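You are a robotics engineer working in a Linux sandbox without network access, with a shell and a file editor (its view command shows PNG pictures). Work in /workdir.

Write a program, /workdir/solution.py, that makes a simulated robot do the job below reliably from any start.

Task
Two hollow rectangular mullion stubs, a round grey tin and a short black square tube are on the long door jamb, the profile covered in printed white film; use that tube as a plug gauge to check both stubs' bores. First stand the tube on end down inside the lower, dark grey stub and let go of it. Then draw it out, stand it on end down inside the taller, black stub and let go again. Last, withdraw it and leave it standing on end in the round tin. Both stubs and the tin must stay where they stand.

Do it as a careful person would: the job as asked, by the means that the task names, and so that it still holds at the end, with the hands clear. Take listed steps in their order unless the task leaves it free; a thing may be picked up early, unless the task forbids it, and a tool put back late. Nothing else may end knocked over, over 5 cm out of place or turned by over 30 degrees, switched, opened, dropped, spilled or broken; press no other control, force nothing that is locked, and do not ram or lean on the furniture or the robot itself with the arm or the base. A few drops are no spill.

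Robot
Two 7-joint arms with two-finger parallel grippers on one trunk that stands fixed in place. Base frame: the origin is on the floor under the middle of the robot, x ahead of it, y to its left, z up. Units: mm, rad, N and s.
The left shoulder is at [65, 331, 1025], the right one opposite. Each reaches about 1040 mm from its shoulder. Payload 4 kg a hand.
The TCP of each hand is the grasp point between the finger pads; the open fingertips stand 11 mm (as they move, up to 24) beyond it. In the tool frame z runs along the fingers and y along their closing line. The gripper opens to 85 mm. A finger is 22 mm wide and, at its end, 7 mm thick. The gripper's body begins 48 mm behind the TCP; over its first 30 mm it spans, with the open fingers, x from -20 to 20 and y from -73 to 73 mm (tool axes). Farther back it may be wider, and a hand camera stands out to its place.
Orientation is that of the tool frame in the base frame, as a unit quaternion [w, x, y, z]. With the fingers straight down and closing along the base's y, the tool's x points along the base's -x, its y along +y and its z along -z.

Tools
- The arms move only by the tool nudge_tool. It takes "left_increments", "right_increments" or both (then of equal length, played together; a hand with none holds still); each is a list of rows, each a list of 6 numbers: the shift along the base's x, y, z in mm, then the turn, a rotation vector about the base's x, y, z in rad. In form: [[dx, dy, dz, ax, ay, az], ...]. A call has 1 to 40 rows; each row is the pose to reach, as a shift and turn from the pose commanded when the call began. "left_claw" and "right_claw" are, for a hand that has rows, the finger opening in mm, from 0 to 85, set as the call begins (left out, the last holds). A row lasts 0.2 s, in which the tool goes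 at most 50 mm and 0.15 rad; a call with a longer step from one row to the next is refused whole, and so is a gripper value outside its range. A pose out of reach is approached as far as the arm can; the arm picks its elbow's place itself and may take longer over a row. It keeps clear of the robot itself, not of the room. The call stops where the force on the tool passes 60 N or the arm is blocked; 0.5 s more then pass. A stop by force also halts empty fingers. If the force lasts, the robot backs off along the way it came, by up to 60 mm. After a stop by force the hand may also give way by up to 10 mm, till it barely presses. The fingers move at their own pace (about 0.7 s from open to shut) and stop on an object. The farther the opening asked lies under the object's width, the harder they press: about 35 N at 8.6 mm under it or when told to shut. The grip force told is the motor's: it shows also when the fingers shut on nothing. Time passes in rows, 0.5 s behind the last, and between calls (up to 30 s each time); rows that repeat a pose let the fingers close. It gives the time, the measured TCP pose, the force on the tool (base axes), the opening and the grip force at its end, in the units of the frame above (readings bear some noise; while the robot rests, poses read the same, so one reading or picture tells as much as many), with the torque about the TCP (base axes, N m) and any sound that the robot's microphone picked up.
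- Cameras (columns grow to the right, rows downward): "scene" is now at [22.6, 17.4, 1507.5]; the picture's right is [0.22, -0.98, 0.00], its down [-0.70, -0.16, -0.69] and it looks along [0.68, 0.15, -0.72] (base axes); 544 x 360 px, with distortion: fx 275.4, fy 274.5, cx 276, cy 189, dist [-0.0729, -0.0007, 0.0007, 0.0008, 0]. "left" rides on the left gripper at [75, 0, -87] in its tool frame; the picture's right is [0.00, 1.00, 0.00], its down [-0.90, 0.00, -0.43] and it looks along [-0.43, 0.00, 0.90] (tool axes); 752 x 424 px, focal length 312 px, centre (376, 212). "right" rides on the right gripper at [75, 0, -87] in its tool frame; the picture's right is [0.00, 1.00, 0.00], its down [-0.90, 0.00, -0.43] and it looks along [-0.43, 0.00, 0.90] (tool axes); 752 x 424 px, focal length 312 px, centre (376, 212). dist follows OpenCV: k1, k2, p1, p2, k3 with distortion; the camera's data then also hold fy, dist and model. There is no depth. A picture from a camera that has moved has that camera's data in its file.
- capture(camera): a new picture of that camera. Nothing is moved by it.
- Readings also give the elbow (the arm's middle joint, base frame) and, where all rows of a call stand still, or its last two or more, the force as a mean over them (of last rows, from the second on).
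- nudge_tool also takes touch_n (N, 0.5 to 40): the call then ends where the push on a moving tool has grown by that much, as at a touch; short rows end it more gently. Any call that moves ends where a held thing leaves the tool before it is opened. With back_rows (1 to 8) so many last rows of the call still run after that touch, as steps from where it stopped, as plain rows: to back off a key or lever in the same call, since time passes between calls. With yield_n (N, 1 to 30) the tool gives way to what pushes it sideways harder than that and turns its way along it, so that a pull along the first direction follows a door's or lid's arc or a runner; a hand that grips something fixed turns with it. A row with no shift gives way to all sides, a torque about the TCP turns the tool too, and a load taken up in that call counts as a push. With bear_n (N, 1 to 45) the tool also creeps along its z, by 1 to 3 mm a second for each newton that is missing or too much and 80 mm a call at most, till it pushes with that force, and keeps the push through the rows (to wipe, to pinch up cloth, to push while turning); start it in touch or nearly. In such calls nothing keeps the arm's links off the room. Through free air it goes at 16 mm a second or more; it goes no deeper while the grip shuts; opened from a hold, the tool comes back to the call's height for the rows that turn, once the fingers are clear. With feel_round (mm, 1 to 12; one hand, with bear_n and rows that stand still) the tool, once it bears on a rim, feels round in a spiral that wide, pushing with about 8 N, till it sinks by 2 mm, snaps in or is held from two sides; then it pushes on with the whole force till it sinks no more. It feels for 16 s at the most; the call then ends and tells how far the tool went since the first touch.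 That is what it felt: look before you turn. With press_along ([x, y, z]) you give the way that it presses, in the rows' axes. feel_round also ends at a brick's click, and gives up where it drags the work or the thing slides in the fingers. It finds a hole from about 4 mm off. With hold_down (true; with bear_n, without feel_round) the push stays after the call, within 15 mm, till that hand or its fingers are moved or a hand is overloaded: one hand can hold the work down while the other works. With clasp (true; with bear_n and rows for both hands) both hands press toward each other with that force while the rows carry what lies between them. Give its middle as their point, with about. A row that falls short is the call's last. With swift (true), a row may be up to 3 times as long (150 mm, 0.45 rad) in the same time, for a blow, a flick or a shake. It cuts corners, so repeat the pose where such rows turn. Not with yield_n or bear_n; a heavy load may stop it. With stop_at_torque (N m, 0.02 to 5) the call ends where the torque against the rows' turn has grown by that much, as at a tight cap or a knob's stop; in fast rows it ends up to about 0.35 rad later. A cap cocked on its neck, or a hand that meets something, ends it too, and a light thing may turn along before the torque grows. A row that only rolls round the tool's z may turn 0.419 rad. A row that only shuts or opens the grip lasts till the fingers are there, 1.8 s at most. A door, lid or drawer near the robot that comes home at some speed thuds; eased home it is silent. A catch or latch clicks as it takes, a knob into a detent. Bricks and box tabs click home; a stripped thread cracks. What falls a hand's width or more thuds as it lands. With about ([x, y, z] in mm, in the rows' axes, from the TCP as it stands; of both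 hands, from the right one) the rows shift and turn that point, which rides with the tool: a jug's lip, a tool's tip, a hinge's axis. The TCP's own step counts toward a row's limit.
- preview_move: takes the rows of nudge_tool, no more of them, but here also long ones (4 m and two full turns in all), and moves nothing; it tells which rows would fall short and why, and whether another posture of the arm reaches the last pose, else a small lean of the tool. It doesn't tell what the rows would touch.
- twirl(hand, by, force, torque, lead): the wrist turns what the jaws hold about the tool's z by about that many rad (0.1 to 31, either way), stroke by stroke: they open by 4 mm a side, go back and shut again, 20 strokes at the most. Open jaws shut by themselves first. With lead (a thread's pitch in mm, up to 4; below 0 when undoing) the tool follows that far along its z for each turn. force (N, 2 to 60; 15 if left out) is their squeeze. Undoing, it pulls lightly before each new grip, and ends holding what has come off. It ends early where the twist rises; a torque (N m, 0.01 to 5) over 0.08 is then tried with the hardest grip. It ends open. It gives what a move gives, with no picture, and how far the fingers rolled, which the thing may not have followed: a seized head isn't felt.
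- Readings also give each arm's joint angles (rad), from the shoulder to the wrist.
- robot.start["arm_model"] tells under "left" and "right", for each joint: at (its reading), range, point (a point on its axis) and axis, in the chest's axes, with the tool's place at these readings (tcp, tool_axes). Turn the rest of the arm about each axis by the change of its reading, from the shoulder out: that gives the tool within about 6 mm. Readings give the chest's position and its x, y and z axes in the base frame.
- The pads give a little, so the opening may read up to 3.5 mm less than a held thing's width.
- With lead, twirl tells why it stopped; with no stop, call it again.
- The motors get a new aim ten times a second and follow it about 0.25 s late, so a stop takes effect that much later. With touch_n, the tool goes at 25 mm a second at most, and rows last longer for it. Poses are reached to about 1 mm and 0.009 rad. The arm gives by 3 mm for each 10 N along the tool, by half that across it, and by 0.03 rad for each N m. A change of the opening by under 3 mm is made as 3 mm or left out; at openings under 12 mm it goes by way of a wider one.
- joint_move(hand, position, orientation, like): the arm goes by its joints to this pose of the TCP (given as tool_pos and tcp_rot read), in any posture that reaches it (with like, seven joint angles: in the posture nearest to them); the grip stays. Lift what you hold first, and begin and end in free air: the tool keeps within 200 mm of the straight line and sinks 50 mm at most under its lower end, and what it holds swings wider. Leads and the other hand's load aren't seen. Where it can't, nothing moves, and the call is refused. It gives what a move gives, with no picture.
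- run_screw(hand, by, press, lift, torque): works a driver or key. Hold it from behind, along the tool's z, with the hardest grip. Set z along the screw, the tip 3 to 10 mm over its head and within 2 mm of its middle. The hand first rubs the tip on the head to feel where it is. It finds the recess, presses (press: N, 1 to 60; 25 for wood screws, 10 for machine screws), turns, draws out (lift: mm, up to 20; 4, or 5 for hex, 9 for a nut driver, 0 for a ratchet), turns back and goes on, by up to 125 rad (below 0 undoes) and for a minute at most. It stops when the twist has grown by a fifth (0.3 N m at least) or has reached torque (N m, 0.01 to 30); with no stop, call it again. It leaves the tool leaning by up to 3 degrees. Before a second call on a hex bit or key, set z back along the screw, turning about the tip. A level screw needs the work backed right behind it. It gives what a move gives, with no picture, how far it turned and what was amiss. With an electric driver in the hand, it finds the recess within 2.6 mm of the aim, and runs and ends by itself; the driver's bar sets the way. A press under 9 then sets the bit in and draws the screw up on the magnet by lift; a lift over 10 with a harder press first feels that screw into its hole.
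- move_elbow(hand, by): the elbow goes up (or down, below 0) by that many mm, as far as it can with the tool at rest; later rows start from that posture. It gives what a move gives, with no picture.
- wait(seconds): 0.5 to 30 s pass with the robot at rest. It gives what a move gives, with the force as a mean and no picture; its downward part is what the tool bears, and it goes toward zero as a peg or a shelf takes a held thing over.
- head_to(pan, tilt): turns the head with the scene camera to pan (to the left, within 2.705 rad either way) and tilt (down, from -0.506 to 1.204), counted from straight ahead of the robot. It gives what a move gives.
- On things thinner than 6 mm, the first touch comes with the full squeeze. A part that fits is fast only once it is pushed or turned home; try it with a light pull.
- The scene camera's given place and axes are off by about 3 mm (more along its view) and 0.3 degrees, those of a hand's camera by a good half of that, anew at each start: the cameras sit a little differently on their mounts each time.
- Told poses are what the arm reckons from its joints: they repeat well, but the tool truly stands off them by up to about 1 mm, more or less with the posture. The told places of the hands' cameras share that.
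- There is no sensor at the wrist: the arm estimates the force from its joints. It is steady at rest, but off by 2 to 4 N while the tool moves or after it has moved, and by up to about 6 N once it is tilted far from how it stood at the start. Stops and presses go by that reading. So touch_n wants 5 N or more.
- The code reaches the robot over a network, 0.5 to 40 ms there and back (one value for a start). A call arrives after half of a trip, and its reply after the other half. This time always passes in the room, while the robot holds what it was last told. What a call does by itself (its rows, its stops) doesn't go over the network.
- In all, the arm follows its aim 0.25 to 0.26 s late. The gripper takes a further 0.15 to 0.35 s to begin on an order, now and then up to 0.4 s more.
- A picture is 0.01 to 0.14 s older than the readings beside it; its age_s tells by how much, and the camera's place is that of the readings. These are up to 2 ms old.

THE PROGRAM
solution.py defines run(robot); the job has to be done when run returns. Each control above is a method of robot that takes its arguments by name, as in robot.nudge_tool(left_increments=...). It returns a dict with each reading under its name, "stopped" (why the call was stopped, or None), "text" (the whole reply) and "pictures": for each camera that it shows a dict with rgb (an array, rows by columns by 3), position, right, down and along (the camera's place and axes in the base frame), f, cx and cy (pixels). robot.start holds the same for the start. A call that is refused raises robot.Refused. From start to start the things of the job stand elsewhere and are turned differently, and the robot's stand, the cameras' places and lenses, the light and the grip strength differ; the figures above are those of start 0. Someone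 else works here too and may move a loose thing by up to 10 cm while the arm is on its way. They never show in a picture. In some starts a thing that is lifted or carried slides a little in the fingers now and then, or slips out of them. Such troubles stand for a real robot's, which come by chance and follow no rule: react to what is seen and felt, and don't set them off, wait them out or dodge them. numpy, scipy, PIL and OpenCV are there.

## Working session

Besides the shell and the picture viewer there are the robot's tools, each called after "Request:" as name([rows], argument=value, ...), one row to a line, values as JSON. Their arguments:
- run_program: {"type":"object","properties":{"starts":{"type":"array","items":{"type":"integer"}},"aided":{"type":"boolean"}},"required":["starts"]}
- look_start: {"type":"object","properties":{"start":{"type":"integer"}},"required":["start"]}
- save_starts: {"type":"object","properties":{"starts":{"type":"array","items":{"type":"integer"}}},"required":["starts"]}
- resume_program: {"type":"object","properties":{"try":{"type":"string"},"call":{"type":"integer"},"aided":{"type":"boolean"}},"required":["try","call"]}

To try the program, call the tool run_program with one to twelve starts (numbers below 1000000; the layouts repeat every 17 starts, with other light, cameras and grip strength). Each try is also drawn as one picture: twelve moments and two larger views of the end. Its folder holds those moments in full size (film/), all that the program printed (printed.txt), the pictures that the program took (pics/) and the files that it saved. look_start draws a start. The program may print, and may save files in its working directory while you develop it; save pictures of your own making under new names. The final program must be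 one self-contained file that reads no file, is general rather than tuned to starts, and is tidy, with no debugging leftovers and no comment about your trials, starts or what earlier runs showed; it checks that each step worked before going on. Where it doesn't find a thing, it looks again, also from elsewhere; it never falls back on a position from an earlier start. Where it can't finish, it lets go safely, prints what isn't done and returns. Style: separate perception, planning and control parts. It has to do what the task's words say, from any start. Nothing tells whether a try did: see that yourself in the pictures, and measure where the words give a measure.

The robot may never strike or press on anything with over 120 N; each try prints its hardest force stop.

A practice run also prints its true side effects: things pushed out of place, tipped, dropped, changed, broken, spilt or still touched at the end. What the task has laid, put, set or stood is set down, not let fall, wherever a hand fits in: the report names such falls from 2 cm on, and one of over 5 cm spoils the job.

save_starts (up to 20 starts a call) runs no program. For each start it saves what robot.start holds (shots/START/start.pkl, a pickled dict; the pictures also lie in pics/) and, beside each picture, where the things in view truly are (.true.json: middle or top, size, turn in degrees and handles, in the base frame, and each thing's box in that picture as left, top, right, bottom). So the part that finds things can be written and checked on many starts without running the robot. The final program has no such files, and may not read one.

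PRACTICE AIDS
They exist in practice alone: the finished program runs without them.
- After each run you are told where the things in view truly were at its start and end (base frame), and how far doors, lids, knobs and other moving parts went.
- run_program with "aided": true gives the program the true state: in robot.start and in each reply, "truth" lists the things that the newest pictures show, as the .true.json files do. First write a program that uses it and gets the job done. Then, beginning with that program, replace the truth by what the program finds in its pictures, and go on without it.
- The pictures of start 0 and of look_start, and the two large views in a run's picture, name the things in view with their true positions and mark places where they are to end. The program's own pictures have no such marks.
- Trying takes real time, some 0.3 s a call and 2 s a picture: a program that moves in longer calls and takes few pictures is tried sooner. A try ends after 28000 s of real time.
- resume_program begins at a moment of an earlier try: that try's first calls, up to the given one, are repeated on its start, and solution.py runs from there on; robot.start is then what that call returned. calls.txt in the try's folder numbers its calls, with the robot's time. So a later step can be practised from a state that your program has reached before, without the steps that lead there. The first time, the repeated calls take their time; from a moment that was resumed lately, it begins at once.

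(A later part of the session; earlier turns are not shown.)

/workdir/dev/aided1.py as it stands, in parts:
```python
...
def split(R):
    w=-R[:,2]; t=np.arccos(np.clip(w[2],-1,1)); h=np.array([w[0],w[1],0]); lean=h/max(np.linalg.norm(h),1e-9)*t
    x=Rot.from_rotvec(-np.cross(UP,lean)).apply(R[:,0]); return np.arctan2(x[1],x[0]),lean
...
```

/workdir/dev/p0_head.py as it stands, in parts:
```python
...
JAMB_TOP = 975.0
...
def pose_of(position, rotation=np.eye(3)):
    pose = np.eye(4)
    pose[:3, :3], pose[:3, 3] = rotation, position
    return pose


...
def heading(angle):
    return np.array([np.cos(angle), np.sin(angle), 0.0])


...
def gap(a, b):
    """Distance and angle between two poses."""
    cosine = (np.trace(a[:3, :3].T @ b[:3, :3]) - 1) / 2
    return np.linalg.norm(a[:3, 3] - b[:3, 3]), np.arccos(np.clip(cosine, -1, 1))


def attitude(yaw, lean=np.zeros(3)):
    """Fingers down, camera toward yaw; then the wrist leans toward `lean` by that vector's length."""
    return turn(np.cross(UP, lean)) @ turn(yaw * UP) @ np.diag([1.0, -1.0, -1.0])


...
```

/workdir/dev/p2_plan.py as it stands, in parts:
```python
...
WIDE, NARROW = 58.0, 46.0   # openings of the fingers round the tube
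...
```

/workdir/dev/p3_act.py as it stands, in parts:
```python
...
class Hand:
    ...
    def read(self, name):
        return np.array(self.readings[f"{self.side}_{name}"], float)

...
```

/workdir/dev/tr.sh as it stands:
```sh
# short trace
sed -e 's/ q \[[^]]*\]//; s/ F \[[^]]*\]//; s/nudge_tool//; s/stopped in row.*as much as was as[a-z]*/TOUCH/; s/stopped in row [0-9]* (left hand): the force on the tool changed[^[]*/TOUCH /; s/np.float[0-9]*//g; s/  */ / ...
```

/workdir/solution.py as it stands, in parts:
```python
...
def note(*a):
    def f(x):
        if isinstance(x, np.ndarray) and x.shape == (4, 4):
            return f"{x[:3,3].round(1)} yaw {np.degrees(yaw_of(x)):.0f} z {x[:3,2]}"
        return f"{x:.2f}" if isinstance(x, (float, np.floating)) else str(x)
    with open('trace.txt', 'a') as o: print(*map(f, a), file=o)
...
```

Request:
run_program(starts=[76,77,78,80,82,84], aided=true)

```text
start 76: the program ran to its end; ended at 233 s after 116 calls; force stops 0; side effects: none; picture: runs/011_start76/film.png
truly, at the start (base frame, mm): square tube offcut middle [544.0, 332.0, 990.0], turned 45.0 degrees; short mullion stub bore top [322.0, 112.0, 975.0], turned -44.0 degrees; black mullion stub bore top [446.0, 226.0, 975.0], turned -156.0 degrees; scrap tin top [620.0, 421.0, 979.0], turned -78.0 degrees; short mullion stub middle [325.0, 109.0, 997.0], turned -44.0 degrees; black mullion stub middle [443.0, 225.0, 1007.0], turned -156.0 degrees; scrap tin middle [620.0, 421.0, 1005.0], turned -78.0 degrees; jamb end channel middle [231.0, 16.0, 959.0], slid to 7.0 (shut 0.0, open 20.0); white wedge middle [665.0, 99.0, 935.0], turned -45.0 degrees; front jamb screw middle [707.0, 495.0, 964.0], turned -45.0 degrees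; black head profile middle [331.0, 794.0, 952.0], turned -45.0 degrees; short black offcut middle [535.0, -203.0, 812.0], turned 61.0 degrees; teal tapping block middle [569.0, -193.0, 813.0], turned -25.0 degrees
truly, at the end (base frame, mm): square tube offcut middle [622.0, 423.0, 1054.0], turned -135.0 degrees; short mullion stub bore top [322.0, 112.0, 975.0], turned -44.0 degrees; black mullion stub bore top [446.0, 226.0, 975.0], turned -156.0 degrees; scrap tin top [620.0, 421.0, 979.0], turned -78.0 degrees; black mullion stub middle [443.0, 225.0, 1007.0], turned -156.0 degrees; jamb end channel middle [231.0, 16.0, 959.0], slid to 7.0 (shut 0.0, open 20.0); scrap tin middle [620.0, 421.0, 1005.0], turned -78.0 degrees; short mullion stub middle [325.0, 109.0, 997.0], turned -44.0 degrees; black head profile middle [331.0, 794.0, 952.0], turned -45.0 degrees; long grey offcut middle [443.0, -336.0, 805.0], turned -35.0 degrees; driver bit middle [502.0, -243.0, 810.0], turned 49.0 degrees; driver bit middle [510.0, -250.0, 810.0], turned 49.0 degrees
truly, parts that move: jamb end channel slides from 0 (shut) to 20 (open) mm: 7 at the start, 7 to 7 on the way, 7 at the end
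Setback: the hand didn't get where it should (out of reach).
Both bores are checked and the tube stands in the tin.

start 77: the program ran to its end; ended at 232 s after 111 calls; force stops 0; side effects: none; picture: runs/011_start77/film.png
truly, at the start (base frame, mm): square tube offcut middle [544.0, 403.0, 990.0], turned 45.0 degrees; short mullion stub bore top [322.0, 182.0, 975.0], turned -44.0 degrees; black mullion stub bore top [456.0, 340.0, 975.0], turned 11.0 degrees; scrap tin top [646.0, 464.0, 979.0], turned -22.0 degrees; short mullion stub middle [325.0, 180.0, 997.0], turned -44.0 degrees; black mullion stub middle [460.0, 340.0, 1007.0], turned 11.0 degrees; jamb end channel middle [231.0, 86.0, 959.0], slid to 7.0 (shut 0.0, open 20.0); scrap tin middle [646.0, 464.0, 1005.0], turned -22.0 degrees; white wedge middle [665.0, 170.0, 935.0], turned -45.0 degrees
truly, at the end (base frame, mm): square tube offcut middle [646.0, 464.0, 1054.0], turned -135.0 degrees; short mullion stub bore top [322.0, 182.0, 975.0], turned -44.0 degrees; scrap tin top [646.0, 464.0, 979.0], turned -22.0 degrees; black mullion stub middle [460.0, 340.0, 1007.0], turned 11.0 degrees; short mullion stub middle [325.0, 180.0, 997.0], turned -44.0 degrees; scrap tin middle [646.0, 464.0, 1005.0], turned -22.0 degrees; long grey offcut middle [443.0, -265.0, 805.0], turned -35.0 degrees; jamb end channel middle [231.0, 86.0, 959.0], slid to 7.0 (shut 0.0, open 20.0); long thin white offcut middle [450.0, -313.0, 802.0], turned -30.0 degrees; steel air screwdriver middle [507.0, -339.0, 834.0], turned -27.0 degrees
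truly, parts that move: jamb end channel slides from 0 (shut) to 20 (open) mm: 7 at the start, 7 to 7 on the way, 7 at the end
Setback: the hand didn't get where it should (out of reach).
Both bores are checked and the tube stands in the tin.

start 78: the program ran to its end; ended at 238 s after 116 calls; force stops 0; side effects: none; picture: runs/011_start78/film.png
truly, at the start (base frame, mm): square tube offcut middle [544.0, 365.0, 990.0], turned -53.0 degrees; short mullion stub bore top [322.0, 112.0, 975.0], turned -44.0 degrees; black mullion stub bore top [422.0, 205.0, 975.0], turned -170.0 degrees; scrap tin top [641.0, 460.0, 979.0], turned -43.0 degrees; short mullion stub middle [325.0, 109.0, 997.0], turned -44.0 degrees; black mullion stub middle [418.0, 204.0, 1007.0], turned -170.0 degrees; jamb end channel middle [231.0, 16.0, 959.0], slid to 7.0 (shut 0.0, open 20.0); black head profile middle [331.0, 794.0, 952.0], turned -45.0 degrees; scrap tin middle [641.0, 460.0, 1005.0], turned -43.0 degrees; white wedge middle [665.0, 99.0, 935.0], turned -45.0 degrees
truly, at the end (base frame, mm): square tube offcut middle [639.0, 458.0, 1054.0], turned 90.0 degrees; short mullion stub bore top [322.0, 112.0, 975.0], turned -44.0 degrees; black mullion stub bore top [422.0, 205.0, 975.0], turned -170.0 degrees; scrap tin top [641.0, 460.0, 979.0], turned -43.0 degrees; black mullion stub middle [418.0, 204.0, 1007.0], turned -170.0 degrees; jamb end channel middle [231.0, 16.0, 959.0], slid to 7.0 (shut 0.0, open 20.0); scrap tin middle [641.0, 460.0, 1005.0], turned -43.0 degrees; short mullion stub middle [325.0, 109.0, 997.0], turned -44.0 degrees; black head profile middle [331.0, 794.0, 952.0], turned -45.0 degrees; long grey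 offcut middle [443.0, -336.0, 805.0], turned -35.0 degrees; driver bit middle [502.0, -243.0, 810.0], turned 49.0 degrees; driver bit middle [510.0, -250.0, 810.0], turned 49.0 degrees
truly, parts that move: jamb end channel slides from 0 (shut) to 20 (open) mm: 7 at the start, 7 to 7 on the way, 7 at the end
Setback: the hand didn't get where it should (out of reach).
Both bores are checked and the tube stands in the tin.

start 80: the program ran to its end; ended at 208 s after 116 calls; force stops 0; side effects: none; picture: runs/011_start80/film.png
truly, at the start (base frame, mm): square tube offcut middle [472.0, 238.0, 990.0], turned 44.0 degrees; short mullion stub bore top [252.0, 41.0, 975.0], turned -44.0 degrees; black mullion stub bore top [336.0, 133.0, 975.0], turned 42.0 degrees; scrap tin top [558.0, 381.0, 979.0], turned -112.0 degrees; black mullion stub middle [339.0, 135.0, 1007.0], turned 42.0 degrees; short mullion stub middle [255.0, 38.0, 997.0], turned -44.0 degrees; white wedge middle [594.0, 29.0, 935.0], turned -45.0 degrees; scrap tin middle [558.0, 381.0, 1005.0], turned -112.0 degrees; front jamb screw middle [636.0, 425.0, 964.0], turned -45.0 degrees; jamb end channel middle [160.0, -55.0, 959.0], slid to 7.0 (shut 0.0, open 20.0); black head profile middle [260.0, 723.0, 952.0], turned -45.0 degrees; sponge middle [841.0, 50.0, 946.0]; door jamb profile middle [718.0, 507.0, 952.0], turned -45.0 degrees
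truly, at the end (base frame, mm): square tube offcut middle [559.0, 380.0, 1054.0], turned 134.0 degrees; short mullion stub bore top [252.0, 41.0, 975.0], turned -44.0 degrees; black mullion stub bore top [336.0, 133.0, 975.0], turned 42.0 degrees; scrap tin top [558.0, 381.0, 979.0], turned -112.0 degrees; scrap tin middle [558.0, 381.0, 1005.0], turned -112.0 degrees; short mullion stub middle [255.0, 38.0, 997.0], turned -44.0 degrees; jamb end channel middle [160.0, -55.0, 959.0], slid to 7.0 (shut 0.0, open 20.0); black head profile middle [260.0, 723.0, 952.0], turned -45.0 degrees; black mullion stub middle [339.0, 135.0, 1007.0], turned 42.0 degrees; driver bit middle [431.0, -314.0, 810.0], turned 49.0 degrees; short black offcut middle [464.0, -274.0, 812.0], turned 61.0 degrees; driver bit middle [439.0, -321.0, 810.0], turned 49.0 degrees; small bit box middle [435.0, -318.0, 807.0], turned -41.0 degrees; tall white offcut middle [481.0, -324.0, 815.0], turned -26.0 degrees; teal tapping block middle [499.0, -264.0, 813.0], turned -25.0 degrees; long grey offcut middle [372.0, -407.0, 805.0], turned -35.0 degrees
truly, parts that move: jamb end channel slides from 0 (shut) to 20 (open) mm: 7 at the start, 7 to 7 on the way, 7 at the end
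Setback: the hand didn't get where it should (out of reach).
Both bores are checked and the tube stands in the tin.

start 82: the program ran to its end; ended at 253 s after 135 calls; force stops 0; side effects: none; picture: runs/011_start82/film.png
truly, at the start (base frame, mm): square tube offcut middle [505.0, 332.0, 990.0], turned -43.0 degrees; short mullion stub bore top [322.0, 112.0, 975.0], turned -44.0 degrees; black mullion stub bore top [421.0, 215.0, 975.0], turned -45.0 degrees; scrap tin top [623.0, 451.0, 979.0], turned -127.0 degrees; short mullion stub middle [325.0, 109.0, 997.0], turned -44.0 degrees; black mullion stub middle [424.0, 212.0, 1007.0], turned -45.0 degrees; jamb end channel middle [231.0, 16.0, 959.0], slid to 7.0 (shut 0.0, open 20.0); scrap tin middle [623.0, 451.0, 1005.0], turned -127.0 degrees; white wedge middle [665.0, 99.0, 935.0], turned -45.0 degrees
truly, at the end (base frame, mm): square tube offcut middle [624.0, 450.0, 1054.0], turned 45.0 degrees; short mullion stub bore top [322.0, 112.0, 975.0], turned -44.0 degrees; black mullion stub bore top [421.0, 215.0, 975.0], turned -45.0 degrees; scrap tin top [623.0, 451.0, 979.0], turned -127.0 degrees; black mullion stub middle [424.0, 212.0, 1007.0], turned -45.0 degrees; jamb end channel middle [231.0, 16.0, 959.0], slid to 7.0 (shut 0.0, open 20.0); scrap tin middle [623.0, 451.0, 1005.0], turned -127.0 degrees; short mullion stub middle [325.0, 109.0, 997.0], turned -44.0 degrees; black head profile middle [330.0, 794.0, 952.0], turned -45.0 degrees; long grey offcut middle [443.0, -336.0, 805.0], turned -35.0 degrees; driver bit middle [502.0, -243.0, 810.0], turned 49.0 degrees; driver bit middle [510.0, -250.0, 810.0], turned 49.0 degrees
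truly, parts that move: jamb end channel slides from 0 (shut) to 20 (open) mm: 7 at the start, 7 to 7 on the way, 7 at the end
Setback: the hand didn't get where it should (out of reach).
Both bores are checked and the tube stands in the tin.

start 84: the program ran to its end; ended at 268 s after 141 calls; force stops 0; side effects: none; picture: runs/011_start84/film.png
truly, at the start (base frame, mm): square tube offcut middle [441.0, 284.0, 990.0], turned -28.0 degrees; short mullion stub bore top [252.0, 41.0, 975.0], turned -44.0 degrees; black mullion stub bore top [376.0, 137.0, 975.0], turned -150.0 degrees; scrap tin top [579.0, 390.0, 979.0], turned -131.0 degrees; black mullion stub middle [373.0, 135.0, 1007.0], turned -150.0 degrees; short mullion stub middle [255.0, 38.0, 997.0], turned -44.0 degrees; scrap tin middle [579.0, 390.0, 1005.0], turned -131.0 degrees; jamb end channel middle [160.0, -55.0, 959.0], slid to 7.0 (shut 0.0, open 20.0); white wedge middle [594.0, 29.0, 935.0], turned -45.0 degrees; black head profile middle [260.0, 723.0, 952.0], turned -45.0 degrees
truly, at the end (base frame, mm): square tube offcut middle [580.0, 388.0, 1054.0], turned 135.0 degrees; short mullion stub bore top [252.0, 41.0, 975.0], turned -44.0 degrees; black mullion stub bore top [376.0, 137.0, 975.0], turned -150.0 degrees; scrap tin top [579.0, 390.0, 979.0], turned -131.0 degrees; short mullion stub middle [255.0, 38.0, 997.0], turned -44.0 degrees; jamb end channel middle [160.0, -55.0, 959.0], slid to 7.0 (shut 0.0, open 20.0); black head profile middle [260.0, 723.0, 952.0], turned -45.0 degrees; scrap tin middle [579.0, 390.0, 1005.0], turned -131.0 degrees; black mullion stub middle [373.0, 135.0, 1007.0], turned -150.0 degrees; driver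 bit middle [431.0, -314.0, 810.0], turned 49.0 degrees; short black offcut middle [464.0, -274.0, 812.0], turned 61.0 degrees; driver bit middle [439.0, -321.0, 810.0], turned 49.0 degrees; small bit box middle [435.0, -318.0, 807.0], turned -41.0 degrees; tall white offcut middle [481.0, -324.0, 815.0], turned -26.0 degrees; teal tapping block middle [499.0, -264.0, 813.0], turned -25.0 degrees; long grey offcut middle [372.0, -407.0, 805.0], turned -35.0 degrees
truly, parts that move: jamb end channel slides from 0 (shut) to 20 (open) mm: 7 at the start, 7 to 7 on the way, 7 at the end
Setback: the hand didn't get where it should (out of reach).
Both bores are checked and the tube stands in the tin.
```

```bash
cd /workdir; for s in 76 77 78 80 82 84; do echo "== $s"; sh dev/tr.sh 011_start$s | grep -E -A3 '^DROP' | cut -c1-160; sh dev/tr.sh 011_start$s | grep -E '^(plan|rival)' | cut -c1-40 | tr '\n' ';'; echo; done
```

```text
== 76
DROP at [442.8, 225.3, 1130.9]
#74 149.30 {'left_claw': 0} [442.8, 225.3, 1130.8] w 29.90 23.30 [443.0, 226.0, 1050.0] -155.00 90 
#75 150.60 [443.4, 225.0, 1181.5] w 29.90 23.70 [444.0, 226.0, 1101.0] -155.00 90 
#76 152.10 [443.5, 224.8, 1182.1] w 29.90 23.60 [444.0, 225.0, 1102.0] -155.00 90 
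plan grey stub True 0.75 0.14 [13.7 0. 3;rival -0.24;rival -0.20;plan black stub True 0.14 0.25 [ 0. 0. 4;rival -0.28;plan tin True 0.48 0.16 [ 1. 0. 42.] yaw;plan tin True 0.53 0.19 [ 1. 0. 42.] yaw;
== 77
DROP at [387.5, 229.9, 1182.2]
#50 105.70 {'left_claw': 0} [387.3, 229.8, 1182.2] w 0.00 20.40 [388.0, 230.0, 1050.0] -110.00 90 
#51 107.20 {'left_claw': 58.0} [387.3, 229.8, 1182.2] w 58.00 0.20 [388.0, 230.0, 1050.0] -110.00 90 
#52 108.10 [387.1, 228.9, 1205.1] w 58.00 0.00 [388.0, 230.0, 1050.0] -110.00 90 
plan grey stub True 1.01 0.14 [13.7 0. 5;rival -0.37;rival -0.18;plan black stub True 0.24 0.25 [ 0. 0. 4;plan black stub True 0.18 0.24 [ 0. 0. 4;rival -0.26;plan tin True 0.50 0.21 [ 1. 0. 42.] yaw;
== 78
DROP at [417.5, 204.8, 1105.0]
#74 149.40 {'left_claw': 0} [417.5, 204.7, 1105.0] w 30.00 34.40 [419.0, 205.0, 1050.0] 10.00 89 
#75 151.20 [418.0, 204.8, 1181.8] w 30.00 34.40 [420.0, 205.0, 1127.0] 10.00 89 
#76 152.70 [417.8, 205.5, 1181.5] w 30.00 35.00 [420.0, 206.0, 1127.0] 10.00 90 
plan grey stub True 0.75 0.13 [13.7 0. 2;rival -0.22;rival -0.17;plan black stub True 0.18 0.25 [ 0. 0. 4;rival -0.27;plan tin True 0.66 0.23 [ 2. 0. 42.] yaw;plan tin True 0.69 0.22 [ 1. 0. 42.] yaw;
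== 80
DROP at [335.2, 132.4, 1130.6]
#74 139.60 {'left_claw': 0} [335.3, 132.4, 1130.6] w 30.00 43.00 [336.0, 132.0, 1050.0] 131.00 90 
#75 140.90 [335.3, 132.8, 1182.2] w 30.00 42.20 [336.0, 133.0, 1101.0] 131.00 90 
#76 142.40 [335.8, 131.8, 1181.9] w 30.00 43.00 [337.0, 132.0, 1101.0] 131.00 90 
plan grey stub True 0.83 0.17 [13.7 0. 3;rival -0.16;rival -0.25;plan black stub True 0.17 0.19 [ 0. 0. 4;rival -0.20;plan tin True 0.21 0.14 [ 0. 0. 42.] yaw;plan tin True 0.31 0.25 [ 1. 0. 42.] yaw;
== 82
DROP at [489.7, 353.1, 1081.4]
#49 98.90 {'left_claw': 0} [489.8, 353.4, 1081.3] w 0.00 16.00 [517.0, 330.0, 990.0] -131.00 0 
#50 100.40 {'left_claw': 58.0} [489.8, 353.4, 1081.3] w 58.10 0.10 [517.0, 330.0, 990.0] -131.00 0 
#51 102.30 [489.9, 352.8, 1204.8] w 58.10 0.10 [517.0, 330.0, 990.0] -131.00 0 
plan grey stub False 0.50 0.17 [13. 0. 5;rival -0.35;plan grey stub True 0.69 0.18 [13.7 0. 3;rival -0.19;plan grey stub True 0.99 0.18 [13.7 0. 3;rival -0.23;rival -0.18;plan black stub True 0.11 0.25 [ 0. 0. 4;rival -0.21;plan tin True 0.44 0.12 [ 1. 0. 42.] yaw;
== 84
DROP at [253.5, 42.5, 1144.2]
#74 152.20 {'left_claw': 0} [253.4, 42.7, 1143.1] w 30.00 27.00 [253.0, 41.0, 1050.0] 136.00 90 
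#75 153.30 [253.8, 42.2, 1183.0] w 30.00 26.30 [253.0, 41.0, 1090.0] 136.00 90 
#76 154.80 [253.7, 42.2, 1181.7] w 30.00 27.50 [253.0, 41.0, 1088.0] 136.00 90 
plan grey stub False 0.43 0.23 [13. 0. 5;rival -0.27;plan grey stub True 0.82 0.18 [13.7 0. 3;rival -0.13;rival -0.26;plan black stub True 0.21 0.18 [ 0. 0. 4;plan black stub True 0.31 0.18 [ 0. 0. 4;rival -0.19;plan tin True 0.36 0.23 [ 1. 0. 42.] yaw;
```

View /workdir/runs/011_start84/film.png

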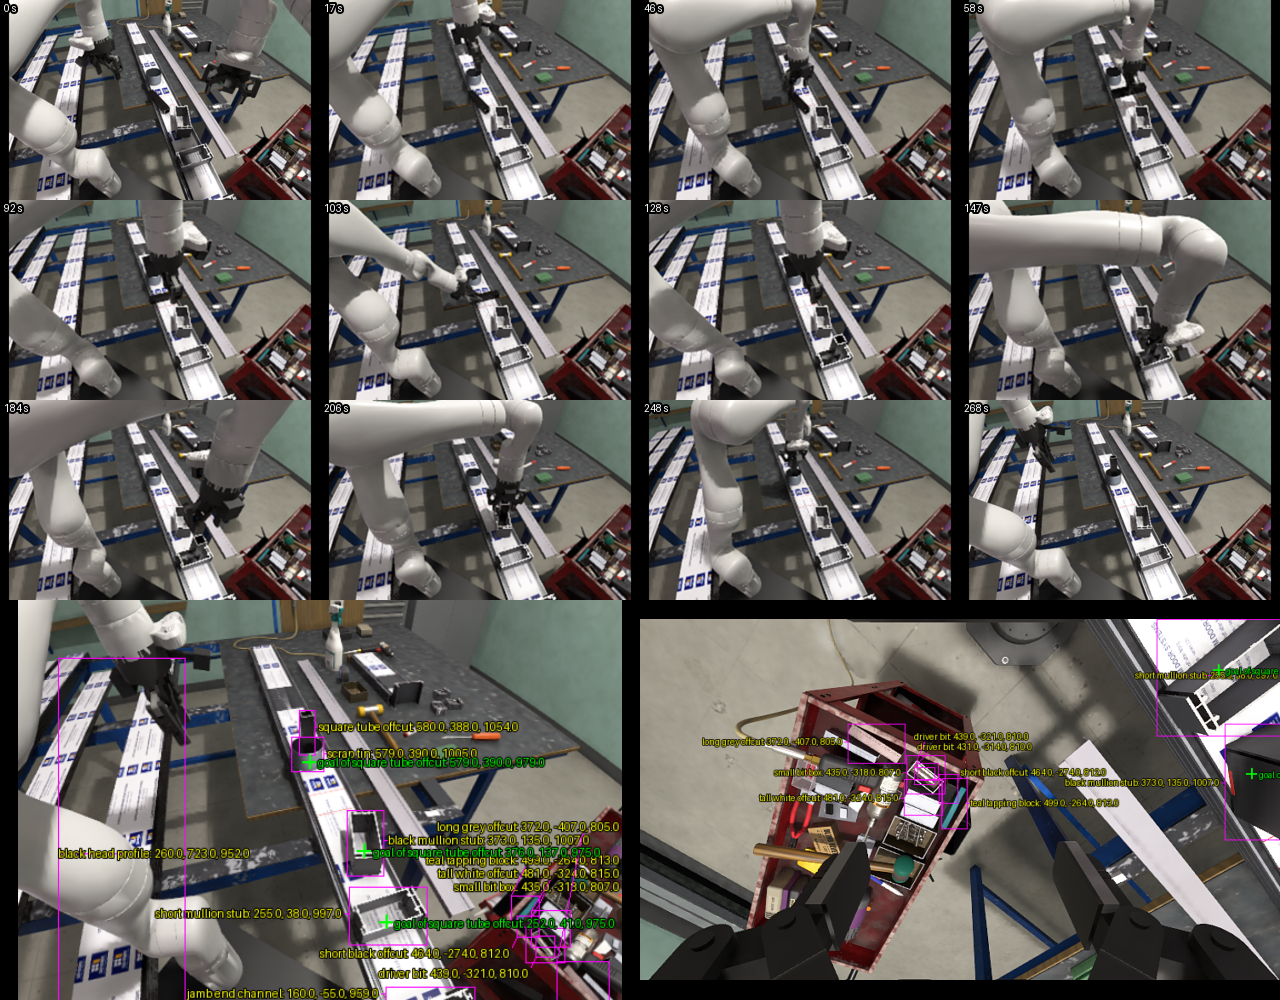

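```bash
cd /workdir/dev; cat > final.sh <<'E'
cd /workdir/dev; python - <<'P'
parts=[open(f).read().strip('\n') for f in ('p0_head.py','p1_see.py','p2_plan.py','p3_act.py')]
lines=[l for l in '\n\n\n'.join(parts).split('\n') if not l.strip().startswith('note(') and '# DEV' not in l]
open('../solution.py','w').write('\n'.join(lines)+'\n')
P
E
sh final.sh; cd ..; python -m py_compile solution.py; python -m pyflakes solution.py 2>&1 | head; python -m pycodestyle --max-line-length=120 solution.py 2>&1 | head; awk 'length>120{print FILENAME":"NR": "length": "$0}' solution.py; grep -n -i -E 'note|dev\b|truth|pickle|open\(' solution.py; wc solution.py
python - <<'E'
import ast,re
src=open('/workdir/solution.py').read(); t=ast.parse(src)
names=set()
for n in ast.walk(t):
    if isinstance(n,(ast.FunctionDef,ast.ClassDef)): names.add(n.name)
    if isinstance(n,ast.Name) and isinstance(n.ctx,ast.Store): names.add(n.id)
    if isinstance(n,ast.Attribute) and isinstance(n.ctx,ast.Store): names.add(n.attr)
print([n for n in names if len(re.findall(r'\b'+re.escape(n)+r'\b',src))<2])
E
```

```text
python3.13: No module named pyflakes
python3.13: No module named pycodestyle
solution.py:112: 121:     return max(1, int(np.ceil(max(gap(first, last)[0] / shift, (abs(yaw_change) + np.linalg.norm(lean_change)) / 0.11))))
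solution.py:784: 121:                     cost = (hold_cost + target_cost + 0.15 * abs(swing) + 0.5 * (opening == NARROW) + 0.3 * failures ** 2
solution.py:928: 124: COUNTER_LOOKOUT = pose_of([450, 230, JAMB_TOP + 250], attitude(np.radians(135), np.radians(10) * heading(np.radians(-135))))
 1110  6316 52506 solution.py
[]
```

```bash
cd /workdir/dev; python - <<'E'
def sub(f,a,b):
    s=open(f).read(); assert s.count(a)==1,(f,a); open(f,'w').write(s.replace(a,b))
sub('p0_head.py','''    return max(1, int(np.ceil(max(gap(first, last)[0] / shift, (abs(yaw_change) + np.linalg.norm(lean_change)) / 0.11))))
''','''    angle = abs(yaw_change) + np.linalg.norm(lean_change)
    return max(1, int(np.ceil(max(gap(first, last)[0] / shift, angle / 0.11))))
''')
sub('p2_plan.py','''                    cost = (hold_cost + target_cost + 0.15 * abs(swing) + 0.5 * (opening == NARROW) + 0.3 * failures ** 2
                            + max(18 - free[opening], 0) / 6 + max(22 - free_there, 0) / 10)
''','''                    tightness = 0.5 * (opening == NARROW) + max(18 - free[opening], 0) / 6 + max(22 - free_there, 0) / 10
                    cost = hold_cost + target_cost + tightness + 0.15 * abs(swing) + 0.3 * failures ** 2
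'''.replace("tightness","cramp"))
sub('p3_act.py','''COUNTER_LOOKOUT = pose_of([450, 230, JAMB_TOP + 250], attitude(np.radians(135), np.radians(10) * heading(np.radians(-135))))
''','''COUNTER_LOOKOUT = pose_of([450, 230, JAMB_TOP + 250],
                          attitude(np.radians(135), np.radians(10) * heading(np.radians(-135))))
''')
E
sh final.sh; cd ..; python -m py_compile solution.py; awk 'length>120{print FILENAME":"NR": "length": "$0}' solution.py; python - <<'E'
import ast,builtins,symtable
src=open('/workdir/solution.py').read()
g={}; exec(compile(src,'s','exec'),g)
def walk(t):
    for s in t.get_symbols():
        if s.is_global() and s.is_referenced() and s.get_name() not in g and not hasattr(builtins,s.get_name()): print('undefined',t.get_name(),s.get_name())
    for c in t.get_children(): walk(c)
walk(symtable.symtable(src,'s','exec')); print('checked')
E
md5sum solution.py
```

```text
undefined top size
undefined top quarter
undefined top flip
undefined top vessel
checked
3aa3c6d37a992bbdc33321cc3fc10cc1  solution.py
```

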